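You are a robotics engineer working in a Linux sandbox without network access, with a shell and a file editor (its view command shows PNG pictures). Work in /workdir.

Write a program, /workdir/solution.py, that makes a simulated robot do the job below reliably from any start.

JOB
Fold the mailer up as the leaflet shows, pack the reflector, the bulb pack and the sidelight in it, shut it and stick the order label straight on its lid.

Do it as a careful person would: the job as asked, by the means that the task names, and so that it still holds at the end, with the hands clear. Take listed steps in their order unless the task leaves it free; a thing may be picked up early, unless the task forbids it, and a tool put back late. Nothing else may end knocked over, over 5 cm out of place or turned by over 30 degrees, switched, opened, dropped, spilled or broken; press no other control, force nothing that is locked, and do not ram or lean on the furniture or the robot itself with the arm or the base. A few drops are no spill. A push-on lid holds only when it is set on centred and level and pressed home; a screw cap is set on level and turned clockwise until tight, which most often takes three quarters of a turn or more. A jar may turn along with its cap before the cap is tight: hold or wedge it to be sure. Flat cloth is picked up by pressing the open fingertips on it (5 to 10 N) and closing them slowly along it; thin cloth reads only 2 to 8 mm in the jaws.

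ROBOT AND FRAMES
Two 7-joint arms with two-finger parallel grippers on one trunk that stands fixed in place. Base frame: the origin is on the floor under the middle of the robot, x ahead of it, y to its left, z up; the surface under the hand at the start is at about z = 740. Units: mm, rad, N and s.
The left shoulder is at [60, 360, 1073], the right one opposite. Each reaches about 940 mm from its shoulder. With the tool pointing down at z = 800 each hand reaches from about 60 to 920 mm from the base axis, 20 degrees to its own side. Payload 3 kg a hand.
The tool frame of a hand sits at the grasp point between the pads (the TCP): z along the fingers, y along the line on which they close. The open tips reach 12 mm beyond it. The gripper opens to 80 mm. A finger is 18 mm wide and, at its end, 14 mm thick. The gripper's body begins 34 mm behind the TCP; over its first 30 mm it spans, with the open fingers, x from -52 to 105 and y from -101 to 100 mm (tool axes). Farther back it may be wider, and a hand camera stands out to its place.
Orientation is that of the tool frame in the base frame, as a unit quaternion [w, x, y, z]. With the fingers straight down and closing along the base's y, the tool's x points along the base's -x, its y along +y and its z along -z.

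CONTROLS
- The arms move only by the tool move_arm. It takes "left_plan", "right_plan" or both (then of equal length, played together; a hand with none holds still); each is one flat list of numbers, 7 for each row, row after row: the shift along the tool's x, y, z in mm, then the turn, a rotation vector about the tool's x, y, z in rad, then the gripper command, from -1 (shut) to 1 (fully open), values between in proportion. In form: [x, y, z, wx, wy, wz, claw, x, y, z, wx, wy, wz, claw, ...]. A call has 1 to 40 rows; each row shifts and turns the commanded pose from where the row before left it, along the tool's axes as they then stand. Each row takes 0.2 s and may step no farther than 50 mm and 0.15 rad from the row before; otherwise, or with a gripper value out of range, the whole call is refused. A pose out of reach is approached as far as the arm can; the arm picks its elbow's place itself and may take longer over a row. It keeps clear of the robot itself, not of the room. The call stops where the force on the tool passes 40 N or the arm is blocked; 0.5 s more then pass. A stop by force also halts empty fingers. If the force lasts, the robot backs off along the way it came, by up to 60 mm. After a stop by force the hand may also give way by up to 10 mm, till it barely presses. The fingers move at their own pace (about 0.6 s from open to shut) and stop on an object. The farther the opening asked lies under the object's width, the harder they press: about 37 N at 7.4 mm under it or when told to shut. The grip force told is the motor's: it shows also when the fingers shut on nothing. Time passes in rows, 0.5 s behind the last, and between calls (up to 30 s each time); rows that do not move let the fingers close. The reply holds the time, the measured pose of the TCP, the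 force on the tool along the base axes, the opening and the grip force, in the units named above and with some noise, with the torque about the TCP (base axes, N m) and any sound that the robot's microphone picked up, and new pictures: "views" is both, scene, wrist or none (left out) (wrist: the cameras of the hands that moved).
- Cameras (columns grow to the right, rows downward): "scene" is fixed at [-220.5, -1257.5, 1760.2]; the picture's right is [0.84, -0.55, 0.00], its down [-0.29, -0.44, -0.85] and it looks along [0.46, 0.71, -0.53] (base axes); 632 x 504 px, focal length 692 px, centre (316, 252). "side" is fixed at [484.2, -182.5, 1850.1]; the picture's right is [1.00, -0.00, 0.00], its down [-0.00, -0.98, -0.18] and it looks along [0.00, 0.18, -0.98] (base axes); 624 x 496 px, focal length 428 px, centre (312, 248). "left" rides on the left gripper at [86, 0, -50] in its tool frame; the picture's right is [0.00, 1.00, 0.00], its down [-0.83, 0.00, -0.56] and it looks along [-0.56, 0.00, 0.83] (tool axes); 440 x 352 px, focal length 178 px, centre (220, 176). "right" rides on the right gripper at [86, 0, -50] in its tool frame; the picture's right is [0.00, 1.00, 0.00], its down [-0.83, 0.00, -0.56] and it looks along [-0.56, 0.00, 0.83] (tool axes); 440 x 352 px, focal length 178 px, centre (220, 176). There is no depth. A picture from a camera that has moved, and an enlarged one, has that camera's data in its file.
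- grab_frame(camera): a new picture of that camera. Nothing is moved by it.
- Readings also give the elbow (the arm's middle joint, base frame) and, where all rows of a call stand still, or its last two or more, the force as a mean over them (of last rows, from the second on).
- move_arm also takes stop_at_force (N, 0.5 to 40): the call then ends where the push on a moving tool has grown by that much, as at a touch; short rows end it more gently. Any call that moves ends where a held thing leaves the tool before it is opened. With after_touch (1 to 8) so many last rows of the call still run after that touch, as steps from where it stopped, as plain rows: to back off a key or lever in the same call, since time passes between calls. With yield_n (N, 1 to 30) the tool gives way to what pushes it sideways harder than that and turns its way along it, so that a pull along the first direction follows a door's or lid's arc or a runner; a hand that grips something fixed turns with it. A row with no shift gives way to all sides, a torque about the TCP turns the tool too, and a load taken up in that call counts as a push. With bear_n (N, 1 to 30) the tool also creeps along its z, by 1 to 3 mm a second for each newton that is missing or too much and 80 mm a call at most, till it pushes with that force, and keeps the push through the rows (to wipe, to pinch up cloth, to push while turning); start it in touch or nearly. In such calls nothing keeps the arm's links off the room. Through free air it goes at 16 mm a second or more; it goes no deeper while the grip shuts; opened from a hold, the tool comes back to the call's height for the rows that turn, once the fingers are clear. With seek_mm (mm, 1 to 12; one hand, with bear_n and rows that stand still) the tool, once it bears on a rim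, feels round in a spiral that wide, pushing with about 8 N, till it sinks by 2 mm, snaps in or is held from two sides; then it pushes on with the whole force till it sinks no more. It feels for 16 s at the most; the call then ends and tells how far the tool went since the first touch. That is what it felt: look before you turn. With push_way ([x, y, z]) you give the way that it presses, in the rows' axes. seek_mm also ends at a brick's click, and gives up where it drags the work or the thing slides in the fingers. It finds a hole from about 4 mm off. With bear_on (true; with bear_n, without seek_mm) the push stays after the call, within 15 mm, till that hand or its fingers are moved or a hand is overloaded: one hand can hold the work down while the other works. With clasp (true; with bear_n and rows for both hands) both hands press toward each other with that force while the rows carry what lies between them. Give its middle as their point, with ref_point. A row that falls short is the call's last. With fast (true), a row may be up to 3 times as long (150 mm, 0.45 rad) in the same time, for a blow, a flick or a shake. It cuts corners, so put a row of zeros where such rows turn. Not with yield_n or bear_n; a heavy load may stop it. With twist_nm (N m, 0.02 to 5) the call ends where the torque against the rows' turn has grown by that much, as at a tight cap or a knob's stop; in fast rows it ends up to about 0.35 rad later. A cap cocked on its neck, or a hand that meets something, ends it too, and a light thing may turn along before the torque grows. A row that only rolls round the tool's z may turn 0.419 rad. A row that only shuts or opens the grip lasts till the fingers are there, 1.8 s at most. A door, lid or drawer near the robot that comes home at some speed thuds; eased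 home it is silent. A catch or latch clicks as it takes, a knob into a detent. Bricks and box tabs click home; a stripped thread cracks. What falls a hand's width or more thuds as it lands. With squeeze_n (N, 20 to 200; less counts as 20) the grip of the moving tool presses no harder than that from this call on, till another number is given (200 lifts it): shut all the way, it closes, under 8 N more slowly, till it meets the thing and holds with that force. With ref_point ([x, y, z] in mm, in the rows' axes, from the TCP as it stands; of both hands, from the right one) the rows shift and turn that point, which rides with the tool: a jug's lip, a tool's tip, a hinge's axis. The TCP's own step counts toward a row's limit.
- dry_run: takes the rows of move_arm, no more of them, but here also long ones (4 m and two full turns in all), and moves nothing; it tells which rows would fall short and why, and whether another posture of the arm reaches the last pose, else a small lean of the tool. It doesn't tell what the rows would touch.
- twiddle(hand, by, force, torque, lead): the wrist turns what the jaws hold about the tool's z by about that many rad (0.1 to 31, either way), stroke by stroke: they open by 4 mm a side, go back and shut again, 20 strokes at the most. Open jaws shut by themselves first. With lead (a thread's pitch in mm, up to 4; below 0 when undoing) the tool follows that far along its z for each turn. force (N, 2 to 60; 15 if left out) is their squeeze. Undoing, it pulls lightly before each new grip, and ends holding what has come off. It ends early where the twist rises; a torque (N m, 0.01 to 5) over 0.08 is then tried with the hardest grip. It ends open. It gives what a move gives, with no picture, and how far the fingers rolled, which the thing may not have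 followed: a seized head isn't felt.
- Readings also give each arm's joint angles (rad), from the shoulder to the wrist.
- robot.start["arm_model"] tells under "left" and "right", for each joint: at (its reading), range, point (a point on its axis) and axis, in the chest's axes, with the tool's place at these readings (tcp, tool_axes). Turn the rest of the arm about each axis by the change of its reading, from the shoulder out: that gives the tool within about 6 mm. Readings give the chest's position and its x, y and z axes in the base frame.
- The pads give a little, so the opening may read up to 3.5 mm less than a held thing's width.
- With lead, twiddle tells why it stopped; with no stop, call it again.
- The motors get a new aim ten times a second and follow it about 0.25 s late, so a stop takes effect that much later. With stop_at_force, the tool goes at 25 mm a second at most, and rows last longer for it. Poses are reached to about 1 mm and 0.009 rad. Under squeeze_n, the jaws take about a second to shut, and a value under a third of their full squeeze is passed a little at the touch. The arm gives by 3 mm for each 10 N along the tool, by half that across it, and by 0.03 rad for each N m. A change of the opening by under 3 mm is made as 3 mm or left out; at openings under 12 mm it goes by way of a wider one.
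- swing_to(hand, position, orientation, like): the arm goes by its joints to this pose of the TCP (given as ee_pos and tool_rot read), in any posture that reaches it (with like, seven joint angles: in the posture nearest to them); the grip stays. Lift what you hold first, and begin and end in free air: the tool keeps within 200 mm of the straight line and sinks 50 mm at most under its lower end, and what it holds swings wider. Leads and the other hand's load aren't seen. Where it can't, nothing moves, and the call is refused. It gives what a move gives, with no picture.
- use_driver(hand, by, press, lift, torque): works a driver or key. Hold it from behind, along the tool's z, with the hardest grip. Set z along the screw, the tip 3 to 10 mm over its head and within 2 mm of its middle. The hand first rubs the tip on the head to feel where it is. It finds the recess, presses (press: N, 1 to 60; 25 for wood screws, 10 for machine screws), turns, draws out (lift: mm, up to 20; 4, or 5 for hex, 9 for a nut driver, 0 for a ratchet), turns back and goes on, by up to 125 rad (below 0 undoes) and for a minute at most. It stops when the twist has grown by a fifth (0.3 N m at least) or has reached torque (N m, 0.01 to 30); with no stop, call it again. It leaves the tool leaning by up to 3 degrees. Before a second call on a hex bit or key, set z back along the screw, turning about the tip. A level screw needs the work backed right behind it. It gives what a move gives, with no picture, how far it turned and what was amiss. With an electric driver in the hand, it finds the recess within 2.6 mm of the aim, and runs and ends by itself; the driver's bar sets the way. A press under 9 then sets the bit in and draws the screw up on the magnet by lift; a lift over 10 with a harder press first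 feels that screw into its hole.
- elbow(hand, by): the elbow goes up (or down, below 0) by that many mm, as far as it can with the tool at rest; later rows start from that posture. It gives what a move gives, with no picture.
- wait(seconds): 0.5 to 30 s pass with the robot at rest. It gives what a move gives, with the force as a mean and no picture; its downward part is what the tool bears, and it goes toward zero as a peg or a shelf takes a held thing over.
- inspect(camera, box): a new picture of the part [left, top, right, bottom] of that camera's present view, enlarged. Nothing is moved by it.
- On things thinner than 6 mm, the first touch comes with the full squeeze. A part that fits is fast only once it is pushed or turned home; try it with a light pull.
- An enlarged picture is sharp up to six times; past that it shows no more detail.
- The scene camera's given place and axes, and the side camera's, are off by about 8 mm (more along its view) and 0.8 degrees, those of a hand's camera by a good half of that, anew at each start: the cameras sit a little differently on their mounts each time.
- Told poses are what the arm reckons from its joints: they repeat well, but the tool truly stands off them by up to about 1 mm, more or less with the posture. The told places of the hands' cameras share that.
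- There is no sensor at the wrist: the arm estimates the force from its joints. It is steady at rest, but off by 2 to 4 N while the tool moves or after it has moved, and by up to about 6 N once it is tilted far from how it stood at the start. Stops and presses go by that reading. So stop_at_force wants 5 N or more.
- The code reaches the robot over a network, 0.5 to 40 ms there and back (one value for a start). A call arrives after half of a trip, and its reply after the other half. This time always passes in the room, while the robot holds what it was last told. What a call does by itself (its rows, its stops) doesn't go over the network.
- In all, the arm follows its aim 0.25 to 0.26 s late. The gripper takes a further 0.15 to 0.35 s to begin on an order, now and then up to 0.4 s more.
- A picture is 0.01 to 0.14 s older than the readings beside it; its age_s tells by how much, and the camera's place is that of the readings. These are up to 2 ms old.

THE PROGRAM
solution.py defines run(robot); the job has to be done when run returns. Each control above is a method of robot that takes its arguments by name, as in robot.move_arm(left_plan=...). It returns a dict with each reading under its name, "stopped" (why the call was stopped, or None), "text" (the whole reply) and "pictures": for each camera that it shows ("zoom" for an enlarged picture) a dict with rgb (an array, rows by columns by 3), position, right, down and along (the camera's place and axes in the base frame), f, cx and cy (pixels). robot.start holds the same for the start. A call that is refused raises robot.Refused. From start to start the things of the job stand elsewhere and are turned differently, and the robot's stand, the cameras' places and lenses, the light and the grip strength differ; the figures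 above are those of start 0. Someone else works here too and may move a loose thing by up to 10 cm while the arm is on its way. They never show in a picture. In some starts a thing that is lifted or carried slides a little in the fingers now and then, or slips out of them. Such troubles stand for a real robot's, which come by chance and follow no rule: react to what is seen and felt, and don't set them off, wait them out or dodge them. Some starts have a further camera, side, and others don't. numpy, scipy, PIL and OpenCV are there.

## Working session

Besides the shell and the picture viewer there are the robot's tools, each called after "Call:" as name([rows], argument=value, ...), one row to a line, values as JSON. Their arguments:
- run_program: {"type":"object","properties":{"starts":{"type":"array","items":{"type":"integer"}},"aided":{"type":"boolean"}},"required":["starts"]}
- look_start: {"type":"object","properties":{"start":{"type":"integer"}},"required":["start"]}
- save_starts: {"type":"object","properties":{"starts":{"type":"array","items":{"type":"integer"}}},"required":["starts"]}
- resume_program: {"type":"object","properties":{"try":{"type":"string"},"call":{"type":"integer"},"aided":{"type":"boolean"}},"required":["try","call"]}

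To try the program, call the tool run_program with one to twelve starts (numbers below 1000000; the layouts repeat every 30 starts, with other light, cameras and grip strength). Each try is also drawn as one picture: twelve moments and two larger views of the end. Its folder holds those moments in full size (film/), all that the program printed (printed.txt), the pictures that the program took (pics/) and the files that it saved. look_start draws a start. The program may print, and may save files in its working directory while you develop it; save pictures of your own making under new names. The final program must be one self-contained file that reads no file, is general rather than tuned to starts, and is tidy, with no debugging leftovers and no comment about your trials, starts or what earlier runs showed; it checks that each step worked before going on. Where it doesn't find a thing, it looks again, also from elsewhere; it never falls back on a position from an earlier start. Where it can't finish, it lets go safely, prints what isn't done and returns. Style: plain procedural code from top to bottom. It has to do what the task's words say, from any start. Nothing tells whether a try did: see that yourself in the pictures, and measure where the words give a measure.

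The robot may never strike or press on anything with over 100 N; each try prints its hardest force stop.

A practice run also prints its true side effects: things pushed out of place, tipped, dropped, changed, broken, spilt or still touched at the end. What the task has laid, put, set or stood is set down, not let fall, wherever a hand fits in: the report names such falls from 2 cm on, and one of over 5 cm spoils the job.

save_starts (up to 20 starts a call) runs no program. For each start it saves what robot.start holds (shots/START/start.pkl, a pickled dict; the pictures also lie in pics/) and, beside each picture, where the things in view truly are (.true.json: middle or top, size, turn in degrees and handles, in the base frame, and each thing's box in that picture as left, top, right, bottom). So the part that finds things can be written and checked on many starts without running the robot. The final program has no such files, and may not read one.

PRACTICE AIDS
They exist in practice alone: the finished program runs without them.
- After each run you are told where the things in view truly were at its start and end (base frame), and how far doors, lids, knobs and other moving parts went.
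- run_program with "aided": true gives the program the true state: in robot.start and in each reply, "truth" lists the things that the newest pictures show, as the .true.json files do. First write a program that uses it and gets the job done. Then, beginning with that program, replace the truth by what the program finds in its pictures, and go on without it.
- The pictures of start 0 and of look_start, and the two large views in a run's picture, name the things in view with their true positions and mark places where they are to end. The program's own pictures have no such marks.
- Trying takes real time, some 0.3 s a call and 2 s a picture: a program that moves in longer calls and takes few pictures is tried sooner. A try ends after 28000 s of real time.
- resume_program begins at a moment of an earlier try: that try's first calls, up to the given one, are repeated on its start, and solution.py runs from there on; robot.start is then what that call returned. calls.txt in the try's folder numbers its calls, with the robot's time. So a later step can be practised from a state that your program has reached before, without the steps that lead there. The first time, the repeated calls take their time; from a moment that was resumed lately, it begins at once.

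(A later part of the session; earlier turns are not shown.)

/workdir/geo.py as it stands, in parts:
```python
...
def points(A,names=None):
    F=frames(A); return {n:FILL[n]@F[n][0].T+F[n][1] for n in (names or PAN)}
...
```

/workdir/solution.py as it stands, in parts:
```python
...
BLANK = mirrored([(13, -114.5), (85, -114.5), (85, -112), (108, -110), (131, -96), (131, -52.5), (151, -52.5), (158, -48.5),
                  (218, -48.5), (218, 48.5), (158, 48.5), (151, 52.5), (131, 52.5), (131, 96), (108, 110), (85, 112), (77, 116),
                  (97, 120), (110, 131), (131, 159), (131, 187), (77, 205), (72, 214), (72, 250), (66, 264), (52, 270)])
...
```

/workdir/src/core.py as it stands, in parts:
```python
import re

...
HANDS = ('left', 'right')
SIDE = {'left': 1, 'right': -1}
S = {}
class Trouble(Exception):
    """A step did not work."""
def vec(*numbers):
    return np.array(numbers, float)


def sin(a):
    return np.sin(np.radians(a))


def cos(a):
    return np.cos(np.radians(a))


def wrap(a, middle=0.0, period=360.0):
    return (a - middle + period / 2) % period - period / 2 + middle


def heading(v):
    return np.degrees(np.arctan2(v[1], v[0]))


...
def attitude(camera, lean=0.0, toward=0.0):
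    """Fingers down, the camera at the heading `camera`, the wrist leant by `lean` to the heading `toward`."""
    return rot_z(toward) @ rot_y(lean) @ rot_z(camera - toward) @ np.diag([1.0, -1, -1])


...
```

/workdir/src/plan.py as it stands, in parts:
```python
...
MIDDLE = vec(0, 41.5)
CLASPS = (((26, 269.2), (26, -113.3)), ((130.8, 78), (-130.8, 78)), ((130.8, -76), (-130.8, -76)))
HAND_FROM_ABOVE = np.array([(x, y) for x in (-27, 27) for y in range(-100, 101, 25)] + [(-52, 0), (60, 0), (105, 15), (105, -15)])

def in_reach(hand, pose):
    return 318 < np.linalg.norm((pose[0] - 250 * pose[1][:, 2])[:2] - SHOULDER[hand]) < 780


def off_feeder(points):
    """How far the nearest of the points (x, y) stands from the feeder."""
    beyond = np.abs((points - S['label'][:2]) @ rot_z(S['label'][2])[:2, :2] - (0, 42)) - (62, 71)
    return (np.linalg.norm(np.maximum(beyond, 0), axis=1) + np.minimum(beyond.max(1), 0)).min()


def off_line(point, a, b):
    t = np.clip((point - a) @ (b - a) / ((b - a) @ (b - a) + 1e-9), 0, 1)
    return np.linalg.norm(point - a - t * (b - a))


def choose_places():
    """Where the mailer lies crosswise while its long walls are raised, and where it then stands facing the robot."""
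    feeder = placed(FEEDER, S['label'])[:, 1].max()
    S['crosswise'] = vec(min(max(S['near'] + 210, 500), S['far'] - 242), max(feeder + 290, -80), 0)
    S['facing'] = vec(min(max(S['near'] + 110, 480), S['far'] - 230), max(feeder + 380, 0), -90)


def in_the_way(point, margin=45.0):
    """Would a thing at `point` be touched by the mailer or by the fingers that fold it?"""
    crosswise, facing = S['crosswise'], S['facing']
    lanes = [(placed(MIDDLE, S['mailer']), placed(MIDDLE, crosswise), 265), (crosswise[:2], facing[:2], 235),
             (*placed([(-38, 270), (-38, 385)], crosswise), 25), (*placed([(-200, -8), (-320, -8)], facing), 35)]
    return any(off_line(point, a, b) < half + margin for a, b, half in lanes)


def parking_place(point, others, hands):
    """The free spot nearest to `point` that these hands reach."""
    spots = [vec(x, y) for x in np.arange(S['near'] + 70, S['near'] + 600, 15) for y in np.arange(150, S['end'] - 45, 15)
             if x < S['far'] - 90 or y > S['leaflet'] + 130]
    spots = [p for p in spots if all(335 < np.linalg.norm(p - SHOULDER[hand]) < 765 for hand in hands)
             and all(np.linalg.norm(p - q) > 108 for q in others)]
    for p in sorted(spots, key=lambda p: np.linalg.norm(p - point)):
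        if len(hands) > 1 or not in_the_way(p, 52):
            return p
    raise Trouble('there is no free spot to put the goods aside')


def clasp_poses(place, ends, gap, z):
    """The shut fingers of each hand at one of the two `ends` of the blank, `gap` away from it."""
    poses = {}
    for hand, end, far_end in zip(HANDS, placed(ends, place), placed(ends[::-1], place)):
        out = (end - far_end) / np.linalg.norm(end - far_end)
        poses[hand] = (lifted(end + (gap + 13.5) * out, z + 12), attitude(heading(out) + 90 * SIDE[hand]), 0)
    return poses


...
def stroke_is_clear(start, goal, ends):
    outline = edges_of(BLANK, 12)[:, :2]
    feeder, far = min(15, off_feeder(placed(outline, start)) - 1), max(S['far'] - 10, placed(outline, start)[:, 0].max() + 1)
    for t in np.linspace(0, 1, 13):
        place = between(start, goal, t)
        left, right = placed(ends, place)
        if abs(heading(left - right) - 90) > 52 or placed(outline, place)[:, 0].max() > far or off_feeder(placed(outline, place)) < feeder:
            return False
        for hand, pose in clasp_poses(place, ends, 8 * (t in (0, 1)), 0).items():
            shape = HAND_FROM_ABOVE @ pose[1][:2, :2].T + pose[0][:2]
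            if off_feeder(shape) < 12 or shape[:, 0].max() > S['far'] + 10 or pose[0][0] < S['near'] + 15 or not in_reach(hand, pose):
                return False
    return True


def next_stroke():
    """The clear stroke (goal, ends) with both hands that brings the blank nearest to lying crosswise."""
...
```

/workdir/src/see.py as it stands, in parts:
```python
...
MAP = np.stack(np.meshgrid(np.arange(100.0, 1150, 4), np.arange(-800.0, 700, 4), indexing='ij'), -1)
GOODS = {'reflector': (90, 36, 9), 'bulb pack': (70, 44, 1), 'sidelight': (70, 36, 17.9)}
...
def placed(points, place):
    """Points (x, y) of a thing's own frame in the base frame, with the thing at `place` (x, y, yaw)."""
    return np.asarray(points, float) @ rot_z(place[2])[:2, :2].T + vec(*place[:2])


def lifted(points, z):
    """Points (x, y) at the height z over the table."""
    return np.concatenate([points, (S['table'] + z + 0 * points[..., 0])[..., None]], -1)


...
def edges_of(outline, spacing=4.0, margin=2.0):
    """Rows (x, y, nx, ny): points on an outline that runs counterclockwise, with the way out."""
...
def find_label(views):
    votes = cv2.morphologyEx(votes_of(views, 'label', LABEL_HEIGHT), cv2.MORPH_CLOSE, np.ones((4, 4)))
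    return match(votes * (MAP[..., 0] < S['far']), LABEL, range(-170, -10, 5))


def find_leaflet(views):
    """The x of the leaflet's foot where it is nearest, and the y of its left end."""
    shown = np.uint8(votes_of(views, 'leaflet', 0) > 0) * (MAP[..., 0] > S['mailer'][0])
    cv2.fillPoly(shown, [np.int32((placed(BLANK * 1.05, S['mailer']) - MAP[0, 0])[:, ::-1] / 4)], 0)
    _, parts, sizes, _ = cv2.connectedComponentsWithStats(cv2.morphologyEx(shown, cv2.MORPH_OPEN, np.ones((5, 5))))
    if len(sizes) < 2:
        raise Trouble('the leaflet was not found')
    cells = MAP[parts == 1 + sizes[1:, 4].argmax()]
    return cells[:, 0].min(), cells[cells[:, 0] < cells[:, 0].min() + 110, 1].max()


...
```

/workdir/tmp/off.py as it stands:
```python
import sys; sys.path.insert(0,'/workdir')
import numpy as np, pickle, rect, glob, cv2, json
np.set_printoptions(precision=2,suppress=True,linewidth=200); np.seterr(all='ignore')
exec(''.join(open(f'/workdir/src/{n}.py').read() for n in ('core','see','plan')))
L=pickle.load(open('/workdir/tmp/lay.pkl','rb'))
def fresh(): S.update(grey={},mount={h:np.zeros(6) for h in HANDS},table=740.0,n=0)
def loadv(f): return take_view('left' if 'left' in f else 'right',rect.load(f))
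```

View /workdir/tmp/m.png

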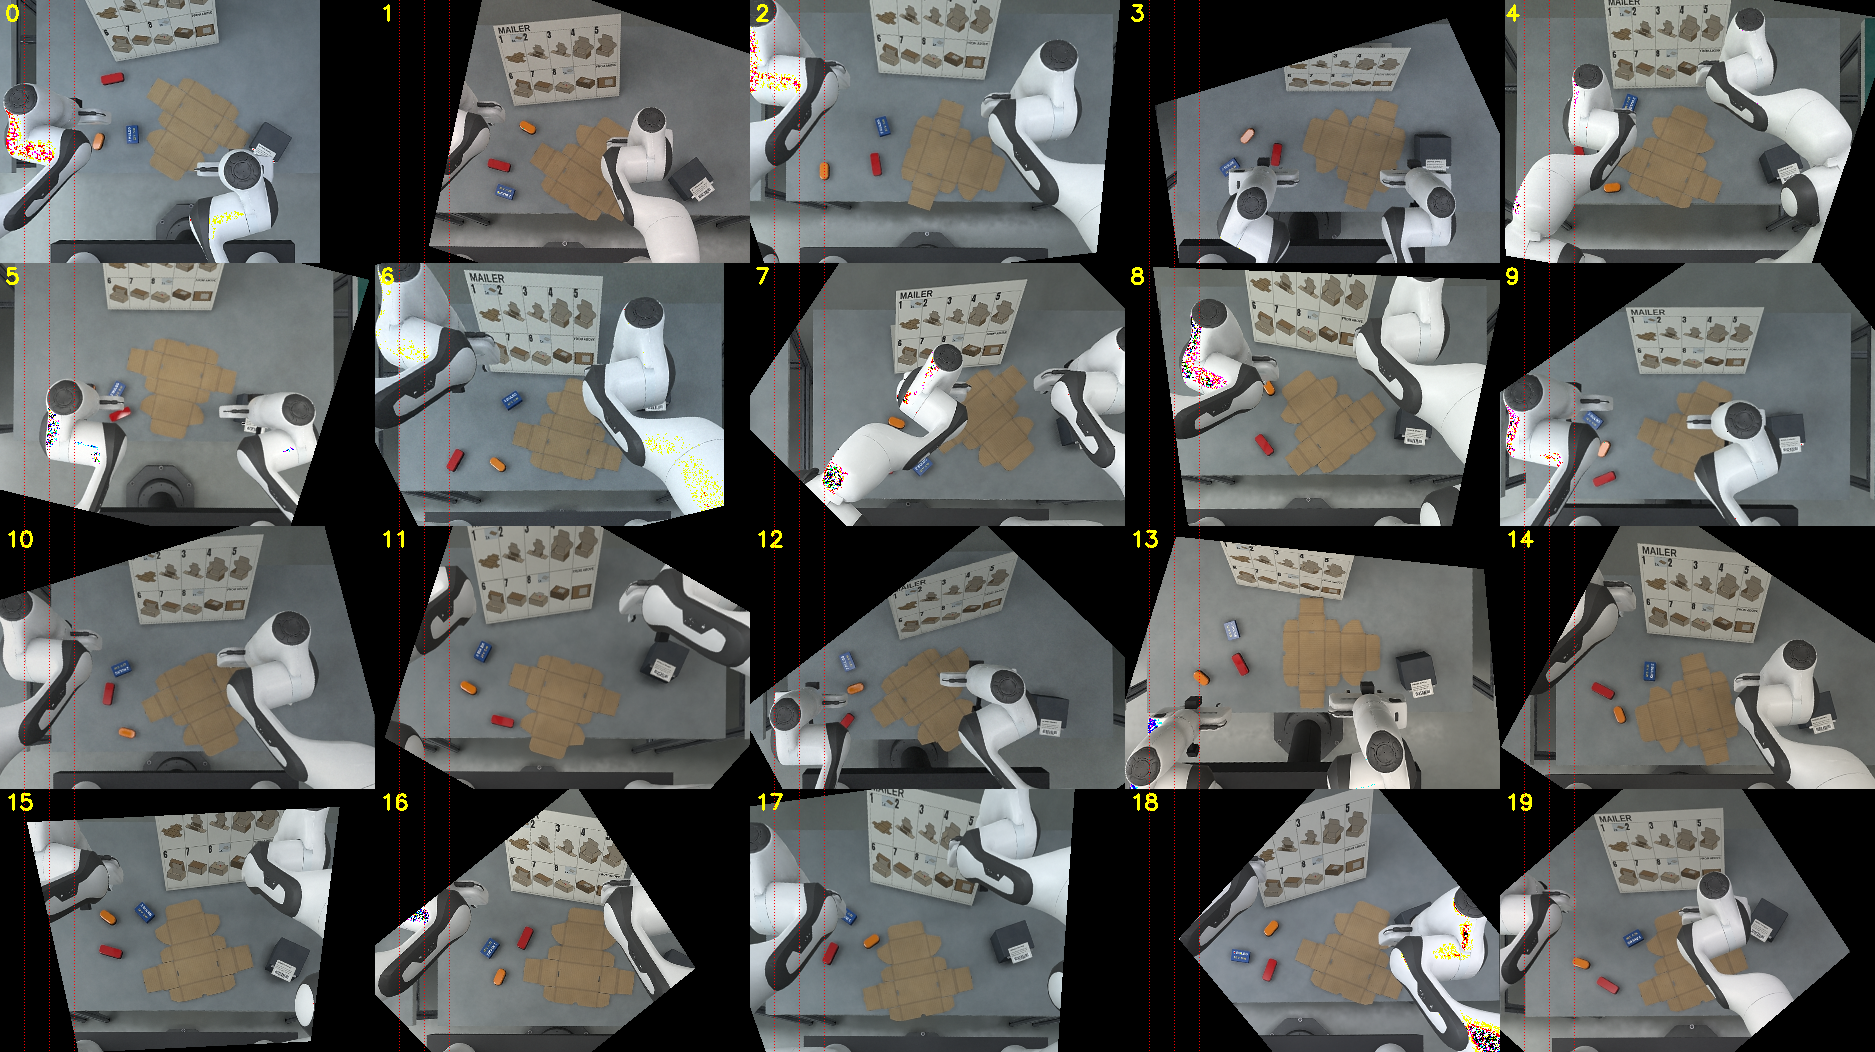

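```bash
cd /workdir; python3 - <<'E'
s=open('src/see.py').read()
s=s.replace('''"""The x of the leaflet's foot where it is nearest, and the y of its left end."""''','''"""For each y of the map, the x at which the leaflet begins."""''')
s=s.replace('''    cells = MAP[parts == 1 + sizes[1:, 4].argmax()]
    return cells[:, 0].min(), cells[cells[:, 0] < cells[:, 0].min() + 110, 1].max()
''','''    leaflet = cv2.dilate(np.uint8(parts == 1 + sizes[1:, 4].argmax()), np.ones((1, 9)))
    return np.where(leaflet, MAP[..., 0], 2000).min(0)
''')
open('src/see.py','w').write(s)
s=open('src/plan.py').read()
s=s.replace('''def off_line(''','''def off_leaflet(points):
    return (np.interp(points[:, 1], MAP[0, :, 1], S['leaflet']) - points[:, 0]).min()


def off_line(''')
s=s.replace("if x < S['far'] - 90 or y > S['leaflet'] + 130]","if off_leaflet(vec(x, y) + [(75, -105), (75, 0), (75, 105)]) > 0]")
s=s.replace("feeder, far = min(15, off_feeder(placed(outline, start)) - 1), max(S['far'] - 10, placed(outline, start)[:, 0].max() + 1)","feeder, leaflet = min(15, off_feeder(placed(outline, start)) - 1), min(8, off_leaflet(placed(outline, start)) - 1)")
s=s.replace("placed(outline, place)[:, 0].max() > far or","off_leaflet(placed(outline, place)) < leaflet or").replace("shape[:, 0].max() > S['far'] + 10","off_leaflet(shape) < -8")
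s=s.replace("""    S['crosswise'] = vec(min(max(S['near'] + 210, 500), S['far'] - 242), max(feeder + 290, -80), 0)
    S['facing'] = vec(min(max(S['near'] + 110, 480), S['far'] - 230), max(feeder + 380, 0), -90)""","""    S['crosswise'] = vec(min(max(S['near'] + 210, 500), S['leaflet'].min() - 242), max(feeder + 290, -80), 0)
    S['facing'] = vec(min(max(S['near'] + 110, 480), S['leaflet'].min() - 230), max(feeder + 380, 0), -90)""")
open('src/plan.py','w').write(s)
E
sed -i "s/(MAP\[..., 0\] < S\['far'\])/(MAP[..., 0] < S['leaflet'].min() + 60)/" src/see.py
cat > tmp/t11.py <<'E'
exec(open('/workdir/tmp/off.py').read())
import time
EDGE=dict(zip(range(20),[448,296,332,308,328,452,236,200,300,204,248,300,248,400,204,240,228,252,220,212]))
FOOT={0:(904,244,972,-176),1:(724,144,776,-276),2:(840,180,828,-236),3:(780,60,780,-370),4:(772,270,804,-140),5:(960,270,960,-150),6:(708,220,708,-200),7:(712,120,720,-300),8:(836,180,772,-230),9:(704,150,704,-270),10:(756,150,780,-270),11:(796,260,868,-150),12:(704,100,836,-280),13:(900,230,852,-190),14:(708,120,684,-290),15:(744,30,776,-380),16:(744,160,684,-260),17:(784,210,692,-200),18:(664,130,784,-280),19:(736,220,736,-200)}
END={0:556,2:550,3:480,4:640,5:640,6:600,7:500,9:520,10:500,12:550,13:560,14:490,17:600}
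LAB={}
for n in range(20):
    T=L[n]; S['mailer']=vec(*T['mailer']['centre'][:2],T['mailer']['yaw']); S['label']=vec(*T['order label']['centre'][:2],T['order label']['yaw'])
    f=FOOT[n]; ys=MAP[0,:,1]; S['leaflet']=np.where((ys<f[1]+16)&(ys>f[3]-16),np.interp(ys,[f[3],f[1]],[f[2],f[0]]),2000); S['near']=EDGE[n]; S['end']=END.get(n,490)
    choose_places(); out=f"{n:2} B{S['crosswise'][:2].round()} A{S['facing'][:2].round()}"; t=time.time()
    G={g:vec(*T[g]['centre'][:2]) for g in GOODS}
    try:
        for g in GOODS:
            if in_the_way(G[g]): G[g]=parking_place(G[g],[q for k,q in G.items() if k!=g],['left']); out+=f' {g[0]}{G[g].round()}'
        for k in range(7):
            if abs(wrap(S['mailer'][2]))<4 and np.linalg.norm(S['mailer'][:2]-S['crosswise'][:2])<12: break
            a,b,e=next_stroke(); S['mailer']=b; out+=f" | {a[2]:.0f}>{b[2]:.0f} Y{max(e[0][1],e[1][1]):.0f}"
    except Trouble as e: out+=' !!'+str(e)
    print(out,round(time.time()-t,1))
E
python3 tmp/t11.py 2>&1 | grep -v Warn
```

```text
Traceback (most recent call last):
  File "/workdir/tmp/t11.py", line 17, in <module>
    a,b,e=next_stroke(); S['mailer']=b; out+=f" | {a[2]:.0f}>{b[2]:.0f} Y{max(e[0][1],e[1][1]):.0f}"
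          ~~~~~~~~~~~^^
  File "<string>", line 488, in next_stroke
  File "<string>", line 470, in stroke_is_clear
  File "<string>", line 452, in clasp_poses
  File "<string>", line 211, in lifted
KeyError: 'table'
```

```bash
cd /workdir; sed -i 's/^LAB={}/fresh()/' tmp/t11.py; python3 tmp/t11.py 2>&1 | grep -v Warn
```

```text
 0 B[658.   5.] A[558.  95.] r[818. 330.] b[713. 360.] s[638. 465.] | 58>38 Y78 | 38>48 Y78 | 48>38 Y78 | 38>48 Y78 | 48>38 Y78 | 38>48 Y78 | 48>38 Y78 0.8
 1 B[482. -80.] A[480.   0.] r[561. 285.] b[396. 375.] s[681. 270.] | -122>-42 Y78 | -42>0 Y269 0.1
 2 B[542. -60.] A[480.  30.] r[582. 300.] b[702. 255.] s[447. 435.] | 162>142 Y269 | 142>42 Y78 | 42>0 Y269 0.3
 3 B[518. -80.] A[480.   0.] r[723. 210.] b[558. 345.] s[663. 300.] !!there is no room to turn the blank 0.4
 4 B[530. -32.] A[480.  58.] r[563. 390.] b[698. 285.] s[398. 435.] | -111>-41 Y78 | -41>-51 Y78 | -51>-41 Y78 | -41>-51 Y78 | -51>-41 Y78 | -41>-51 Y78 | -51>-41 Y78 0.9
 5 B[662.  56.] A[562. 146.] r[702. 435.] b[807. 390.] s[642. 525.] !!there is no room to turn the blank 0.5
 6 B[466. -55.] A[478.  35.] b[621. 285.] s[441. 450.] | -105>-85 Y78 | -85>-95 Y78 | -95>-85 Y78 | -85>-95 Y78 | -95>-85 Y78 | -85>-95 Y78 | -95>-85 Y78 1.4
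 7 B[470. -80.] A[480.   0.] r[405. 390.] b[585. 270.] s[690. 240.] | 131>41 Y78 | 41>0 Y269 0.1
 8 B[510. -80.] A[480.  10.] r[400. 390.] b[565. 300.] s[730. 195.] | -53>-43 Y78 | -43>0 Y269 0.1
 9 B[462. -67.] A[474.  23.] b[559. 330.] s[394. 405.] | -112>-42 Y78 | -42>0 Y269 0.1
10 B[500. -54.] A[480.  36.] r[573. 330.] b[663. 270.] s[393. 405.] | 115>55 Y-76 | 55>45 Y78 | 45>0 Y269 0.2
11 B[510. -49.] A[480.  41.] r[400. 420.] b[640. 285.] s[565. 375.] | 74>44 Y78 | 44>0 Y269 0.1
12 B[462. -80.] A[474.   0.] r[408. 390.] s[528. 390.] | 124>44 Y78 | 44>0 Y269 0.1
13 B[610. -80.] A[510.   0.] r[650. 330.] s[560. 390.] !!there is no room to turn the blank 0.4
14 B[442. -80.] A[454.   0.] r[544. 285.] b[649. 240.] s[394. 390.] | 14>0 Y269 0.0
15 B[500. -52.] A[480.  38.] r[565. 375.] b[730. 210.] s[640. 285.] | -76>-46 Y78 | -46>0 Y269 0.1
16 B[442. -80.] A[454.   0.] r[658. 210.] b[553. 270.] s[403. 405.] | -97>-47 Y78 | -47>0 Y269 0.1
17 B[450.  35.] A[462. 125.] r[547. 405.] b[667. 330.] s[652. 450.] | -78>-38 Y78 | -38>0 Y269 0.1
18 B[422. -80.] A[434.   3.] r[590. 255.] b[515. 345.] s[710. 255.] | -112>-62 Y78 | -62>-42 Y78 | -42>-52 Y78 | -52>-42 Y78 | -42>-52 Y78 | -52>-42 Y78 | -42>-52 Y78 0.9
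19 B[494.  23.] A[480. 113.] r[567. 405.] b[657. 345.] s[717. 435.] | -70>-40 Y-76 | -40>0 Y269 0.1
```

```bash
cd /workdir; cat > tmp/t12.py <<'E'
src=open('/workdir/tmp/t11.py').read().split('for n in range(20):')[0]; exec(src)
ims=[]
for n in (0,3,4,5,6,13,18,10):
    T=L[n]; S['mailer']=vec(*T['mailer']['centre'][:2],T['mailer']['yaw']); S['label']=vec(*T['order label']['centre'][:2],T['order label']['yaw'])
    f=FOOT[n]; im=np.full((400,450,3),255,np.uint8); pr=lambda P:np.int32(np.c_[(350-np.array(P)[:,1])/2,(1000-np.array(P)[:,0])/2])
    cv2.polylines(im,[pr(placed(BLANK,S['mailer']))],True,(30,90,160)); cv2.polylines(im,[pr(placed(FEEDER,S['label']))],True,(0,0,0)); cv2.polylines(im,[pr([f[:2],f[2:]]),pr([(EDGE[n],500),(EDGE[n],-600)])],False,(0,0,0))
    for pair,col in zip(CLASPS,((255,0,0),(0,160,0),(0,0,255))):
        for e in (pair,pair[::-1]):
            a,b=placed(e,S['mailer'])
            if abs(heading(a-b)-90)<62:
                for h,p in clasp_poses(S['mailer'],e,8,0).items():
                    for q in pr(HAND_FROM_ABOVE@p[1][:2,:2].T+p[0][:2]): cv2.circle(im,tuple(int(x) for x in q),2,col,-1)
    cv2.putText(im,str(n),(5,20),0,.7,(0,0,0),2); ims.append(im)
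cv2.imwrite('tmp/m.png',np.vstack([np.hstack(ims[:4]),np.hstack(ims[4:])]))
E
python3 tmp/t12.py
```

```text
(no output)
```

View /workdir/tmp/m.png

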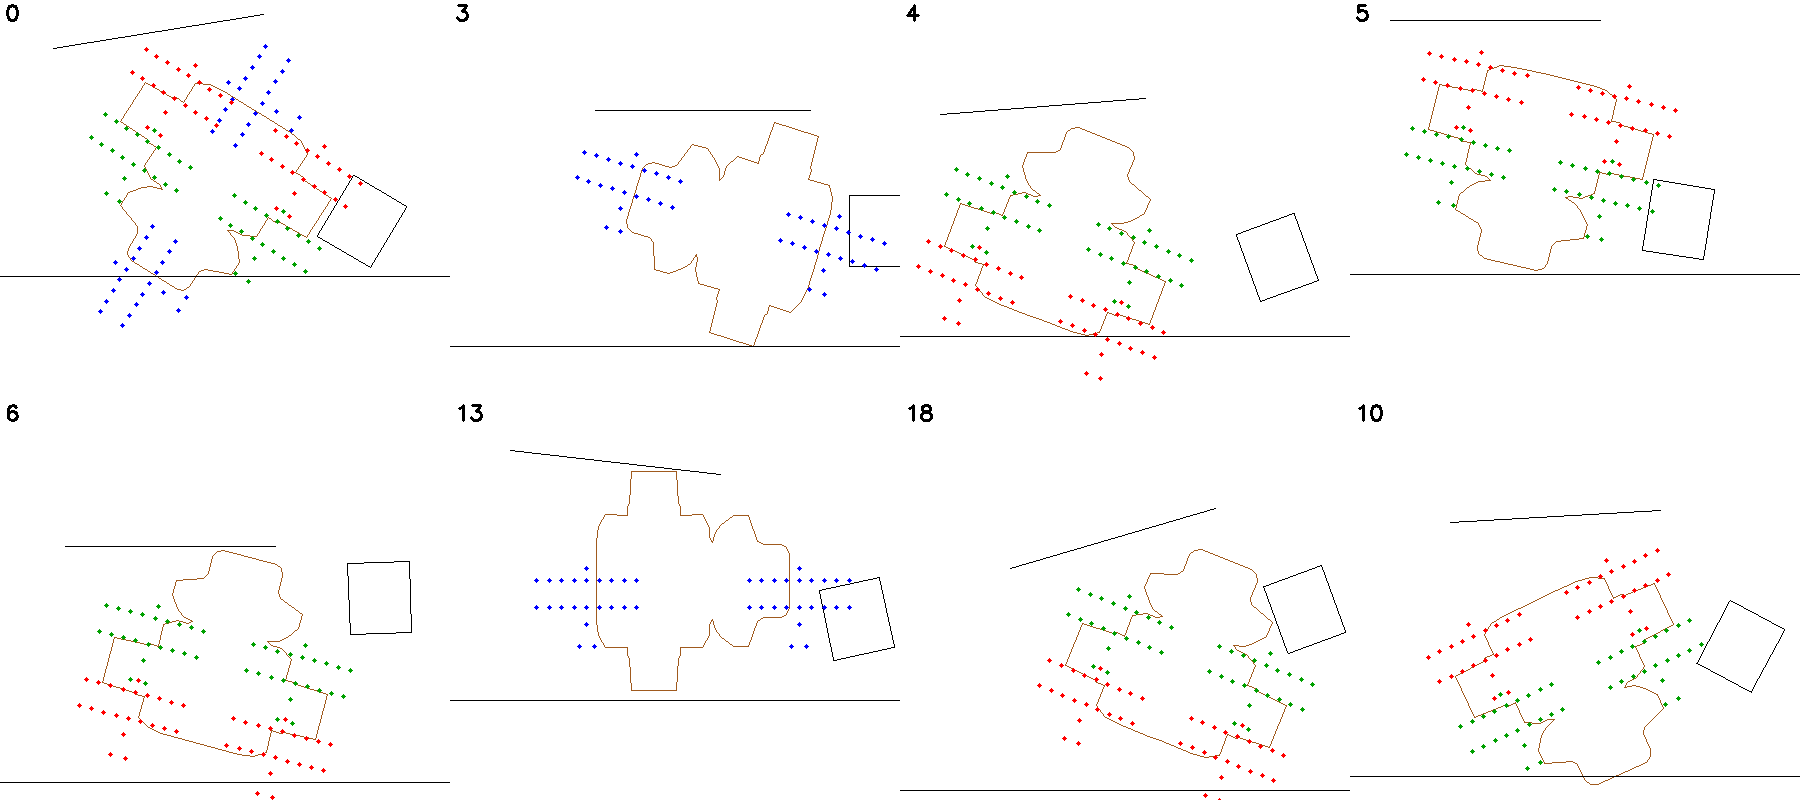

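```bash
cd /workdir; sed -i 's/^import re$/import heapq\nimport re/' src/core.py; python3 - <<'E'
s=open('src/plan.py').read()
a=s.index('CLASPS = '); b=s.index('def in_reach')
s=s[:a]+'''ENDS = (((26, 269.2), (26, -113.3)), ((130.8, 78), (-130.8, 78)), ((130.8, -76), (-130.8, -76)))
CLASPS = [(ends[::way], leans) for leans in ((5, 5), (5, 22), (22, 22)) for ends in ENDS[:1 if leans[0] > 5 else 3] for way in (1, -1)]
HAND_SHAPE = np.array([(x, y, z) for x, z in ((-20, -34), (20, -34), (-26, -70), (26, -70)) for y in range(-100, 101, 25)] +
                      [(x, y, z) for x, z in ((-9, 12), (9, 12), (-52, -45), (77, -50), (105, -55)) for y in (-15, 15)])


'''+s[b:]
a=s.index('def clasp_poses')
s=s[:a]+'''def clasp_poses(place, clasp, gap, z):
    """The shut fingers of each hand at their end of the blank, `gap` away from it."""
    ends, poses = placed(clasp[0], place), {}
    for hand, end, far_end, lean in zip(HANDS, ends, ends[::-1], clasp[1]):
        out = (end - far_end) / np.linalg.norm(end - far_end)
        R = attitude(heading(out), lean, heading(-out))
        poses[hand] = (lifted(end + (gap + 2.5 * sin(lean)) * out, z) - R @ vec(-9, 0, 12), R, 0)
    return poses


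def clasp_is_clear(place, clasp):
    left, right = placed(clasp[0], place)
    if abs(heading(left - right) - 90) > 54 or min(left[0], right[0]) < S['near'] + 20:
        return False
    for hand, pose in clasp_poses(place, clasp, 4, 0).items():
        shape = HAND_SHAPE @ pose[1].T + pose[0] - vec(0, 0, S['table'])
        if (not in_reach(hand, pose) or off_feeder(shape[shape[:, 2] < LABEL_HEIGHT + 9, :2]) < 10
                or off_leaflet(shape[:, :2] - 0.5 * shape[:, 2:] * (1, 0)) < 10):
            return False
    return True


def next_stroke(yaw):
    """The first of the fewest strokes that turn the blank back by `yaw` and lay it crosswise: its clasp and its places."""
    start, target = placed(MIDDLE, S['mailer']), placed(MIDDLE, S['crosswise'])
    shifts, turns = int(np.linalg.norm(target - start) / 15) + 1, int(abs(yaw) / 4.5) + 1
    outline = edges_of(BLANK, 12)[:, :2]
    room = np.minimum((14, 8), vec(off_feeder(placed(outline, S['mailer'])), off_leaflet(placed(outline, S['mailer']))) - 2)

    def place(i, j):
        angle = yaw * (1 - j / turns)
        return vec(*(start + (target - start) * i / shifts - placed(MIDDLE, (0, 0, angle))), angle)

    queue, done = [(k / 9, ((0, 0, k),)) for k in range(len(CLASPS))], set()
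    while queue:
        cost, path = heapq.heappop(queue)
        i, j, k = path[-1]
        if path[-1] in done or not (0 <= i <= shifts + 3 and -5 <= j <= turns):
            continue
        done.add(path[-1])
        card = placed(outline, place(i, j))
        if not clasp_is_clear(place(i, j), CLASPS[k]) or off_feeder(card) < room[0] or off_leaflet(card) < room[1]:
            continue
        if (i, j) == (shifts, turns):
            count = [node[2] == path[0][2] for node in path + ((0, 0, None),)].index(False)
            return CLASPS[path[0][2]], [place(*node[:2]) for node in path[:count]]
        for di, dj in ((1, 1), (1, 0), (0, 1), (1, -1), (-1, 1), (-1, 0), (0, -1)):
            heapq.heappush(queue, (cost + np.hypot(di, dj), path + ((i + di, j + dj, k),)))
        for other_clasp in range(len(CLASPS)):
            heapq.heappush(queue, (cost + 50 + other_clasp / 9, path + ((i, j, other_clasp),)))
    return None
'''
open('src/plan.py','w').write(s)
s=open('tmp/t11.py').read()
a=s.index("            a,b,e=next_stroke()"); b=s.index("    except Trouble")
s=s[:a]+'''            y=wrap(S['mailer'][2]); r=next_stroke(y) or next_stroke(y-360*np.sign(y))
            if not r: raise Trouble('no room')
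            e,P=r; S['mailer']=P[-1]; out+=f" | {P[0][2]:.0f}>{P[-1][2]:.0f} n{len(P)} Y{max(e[0][0][1],e[0][1][1]):.0f} {e[1]}"
'''+s[b:]
s=s.replace("out+=f' {g[0]}{G[g].round()}'","pass")
open('tmp/t11.py','w').write(s)
E
python3 tmp/t11.py 2>&1 | grep -v Warn
```

```text
 0 B[658.   5.] A[558.  95.] | 58>54 n2 Y78 (5, 5) | 54>0 n13 Y269 (5, 5) 0.6
 1 B[482. -80.] A[480.   0.] | -122>-52 n17 Y78 (5, 5) | -52>-0 n13 Y269 (5, 5) 0.8
 2 B[542. -60.] A[480.  30.] | 162>140 n6 Y269 (5, 5) | 140>53 n21 Y78 (5, 5) | 53>0 n13 Y269 (5, 5) 1.4
 3 B[518. -80.] A[480.   0.] | -17>-0 n15 Y269 (5, 22) 0.1
 4 B[530. -32.] A[480.  58.] | -111>-49 n15 Y78 (5, 5) | -49>-0 n12 Y269 (5, 5) 0.4
 5 B[662.  56.] A[562. 146.] | 77>51 n7 Y78 (5, 22) | 51>0 n13 Y269 (5, 22) 0.6
 6 B[466. -55.] A[478.  35.] | -105>-44 n15 Y78 (5, 5) | -44>-0 n11 Y269 (22, 22) 0.6
 7 B[470. -80.] A[480.   0.] | 131>52 n19 Y78 (5, 5) | 52>0 n15 Y269 (5, 5) 1.0
 8 B[510. -80.] A[480.  10.] | -53>-0 n13 Y269 (5, 5) 0.2
 9 B[462. -67.] A[474.  23.] | -112>-49 n15 Y78 (5, 5) | -49>-0 n12 Y269 (5, 5) 0.5
10 B[500. -54.] A[480.  36.] | 115>53 n15 Y78 (5, 5) | 53>0 n13 Y269 (5, 5) 0.9
11 B[510. -49.] A[480.  41.] | 74>39 n9 Y78 (5, 5) | 39>0 n10 Y269 (5, 5) 0.5
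12 B[462. -80.] A[474.   0.] | 124>53 n17 Y78 (5, 5) | 53>0 n13 Y269 (5, 5) 0.6
13 B[610. -80.] A[510.   0.] | -180>-132 n12 Y269 (5, 22) | -132>-40 n22 Y78 (5, 5) | -40>-0 n10 Y269 (5, 5) 1.2
14 B[442. -80.] A[454.   0.] | 14>0 n6 Y269 (5, 5) 0.1
15 B[500. -52.] A[480.  38.] | -76>-54 n6 Y78 (5, 5) | -54>-0 n13 Y269 (5, 5) 0.6
16 B[442. -80.] A[454.   0.] | -97>-44 n13 Y78 (5, 5) | -44>-0 n11 Y269 (5, 5) 0.7
17 B[450.  35.] A[462. 125.] | -78>-52 n7 Y78 (5, 5) | -52>-0 n13 Y269 (5, 5) 0.5
18 B[422. -80.] A[434.   3.] !!no room 0.0
19 B[494.  23.] A[480. 113.] | -70>-52 n5 Y-76 (5, 5) | -52>-0 n13 Y269 (5, 5) 0.7
```

```bash
cd /workdir; python3 - <<'E'
s=open('src/plan.py').read()
a=s.index('CLASPS = '); b=s.index('HAND_SHAPE =')
s=s[:a]+'''BROAD, NARROW, LEANING = (90, 0), (0, 5), (0, 22)
CLASPS = [(ends[::way], styles) for styles in ((BROAD, BROAD), (BROAD, LEANING), (NARROW, NARROW), (NARROW, LEANING))
          for ends in ENDS for way in (1, -1)] + [(ENDS[0][::way], (LEANING, LEANING)) for way in (1, -1)]
'''+s[b:]
s=s.replace("for hand, end, far_end, lean in zip","for hand, end, far_end, (turn, lean) in zip")
s=s.replace("""        R = attitude(heading(out), lean, heading(-out))
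        poses[hand] = (lifted(end + (gap + 2.5 * sin(lean)) * out, z) - R @ vec(-9, 0, 12), R, 0)""","""        R = attitude(heading(out) + turn * SIDE[hand], lean, heading(-out))
        face = vec(-9 * cos(turn), -13.5 * sin(turn) * SIDE[hand], 12)
        poses[hand] = (lifted(end + (gap + 2.5 * sin(lean)) * out, z) - R @ face, R, 0)""")
s=s.replace("""def clasp_is_clear(place, clasp):
    left, right = placed(clasp[0], place)
    if abs(heading(left - right) - 90) > 54 or min(left[0], right[0]) < S['near'] + 20:""","""def slant(place, clasp):
    return abs(wrap(heading(np.subtract(*placed(clasp[0], place))) - 90))


def clasp_is_clear(place, clasp):
    if slant(place, clasp) > 54 or placed(clasp[0], place)[:, 0].min() < S['near'] + 20:""")
s=s.replace("""        for di, dj in ((1, 1), (1, 0), (0, 1), (1, -1), (-1, 1), (-1, 0), (0, -1)):
            heapq.heappush(queue, (cost + np.hypot(di, dj), path""","""        awkward = 1 + (slant(place(i, j), CLASPS[k]) / 45) ** 4 + k / 20
        for di, dj in ((1, 1), (1, 0), (0, 1), (1, -1), (-1, 1), (-1, 0), (0, -1)):
            heapq.heappush(queue, (cost + awkward * np.hypot(di, dj), path""").replace("cost + 50 + other_clasp / 9","cost + 60").replace("[(k / 9, ((0, 0, k),))","[(0.0, ((0, 0, k),))")
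open('src/plan.py','w').write(s)
s=open('tmp/t11.py').read()
s=s.replace("{e[1]}\"","{e[1][0][1]},{e[1][1][1]}\"")
open('tmp/t11.py','w').write(s)
E
python3 tmp/t11.py 2>&1 | grep -v Warn; python3 - <<'E'
exec(open('/workdir/tmp/off.py').read()); fresh()
for c in (CLASPS[0],CLASPS[6]): print({h:(p[0],p[1][:,0]) for h,p in clasp_poses(vec(0,0,0),c,0,0).items()})
E
```

```text
 0 B[658.   5.] A[558.  95.] | 58>45 n4 Y78 0,0 | 45>0 n11 Y269 0,0 0.8
 1 B[482. -80.] A[480.   0.] | -122>-44 n19 Y78 0,0 | -44>-0 n11 Y269 0,0 1.4
 2 B[542. -60.] A[480.  30.] | 162>136 n7 Y269 0,0 | 136>44 n22 Y78 0,0 | 44>0 n11 Y269 0,0 2.3
 3 B[518. -80.] A[480.   0.] | -17>-0 n15 Y269 0,22 0.2
 4 B[530. -32.] A[480.  58.] | -111>-44 n16 Y78 0,0 | -44>-0 n11 Y269 0,0 0.7
 5 B[662.  56.] A[562. 146.] | 77>43 n9 Y78 0,22 | 43>0 n11 Y269 0,22 0.9
 6 B[466. -55.] A[478.  35.] | -105>-39 n16 Y78 0,0 | -39>-0 n10 Y269 0,0 1.0
 7 B[470. -80.] A[480.   0.] | 131>44 n21 Y78 0,0 | 44>0 n11 Y269 0,0 1.9
 8 B[510. -80.] A[480.  10.] | -53>-0 n13 Y269 0,0 0.3
 9 B[462. -67.] A[474.  23.] | -112>-45 n16 Y78 0,0 | -45>-0 n11 Y269 0,0 0.8
10 B[500. -54.] A[480.  36.] | 115>44 n17 Y78 0,0 | 44>0 n11 Y269 0,0 1.6
11 B[510. -49.] A[480.  41.] | 74>44 n8 Y78 0,0 | 44>0 n11 Y269 0,0 0.9
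12 B[462. -80.] A[474.   0.] | 124>44 n19 Y78 0,0 | 44>0 n11 Y269 0,0 1.0
13 B[610. -80.] A[510.   0.] | -180>-132 n12 Y269 0,22 | -132>-44 n21 Y78 0,0 | -44>-0 n11 Y269 0,0 2.3
14 B[442. -80.] A[454.   0.] | 14>0 n6 Y269 0,0 0.1
15 B[500. -52.] A[480.  38.] | -76>-45 n8 Y78 0,0 | -45>-0 n11 Y269 0,0 1.0
16 B[442. -80.] A[454.   0.] | -97>-44 n13 Y78 0,0 | -44>-0 n11 Y269 0,0 1.2
17 B[450.  35.] A[462. 125.] | -78>-43 n9 Y78 0,0 | -43>-0 n11 Y269 0,0 0.9
18 B[422. -80.] A[434.   3.] | -112>-40 n18 Y78 0,0 | -40>-0 n10 Y269 0,0 1.6
19 B[494.  23.] A[480. 113.] | -70>-44 n7 Y-76 0,0 | -44>-0 n11 Y269 0,0 1.1
{'left': (array([ 26. , 282.7, 752. ]), array([-1.,  0.,  0.])), 'right': (array([  26. , -126.8,  752. ]), array([-1., -0.,  0.]))}
{'left': (array([ 26. , 282.7, 752. ]), array([-1.,  0.,  0.])), 'right': (array([  26.  , -118.09,  754.5 ]), array([ 0.  , -0.93,  0.37]))}
```

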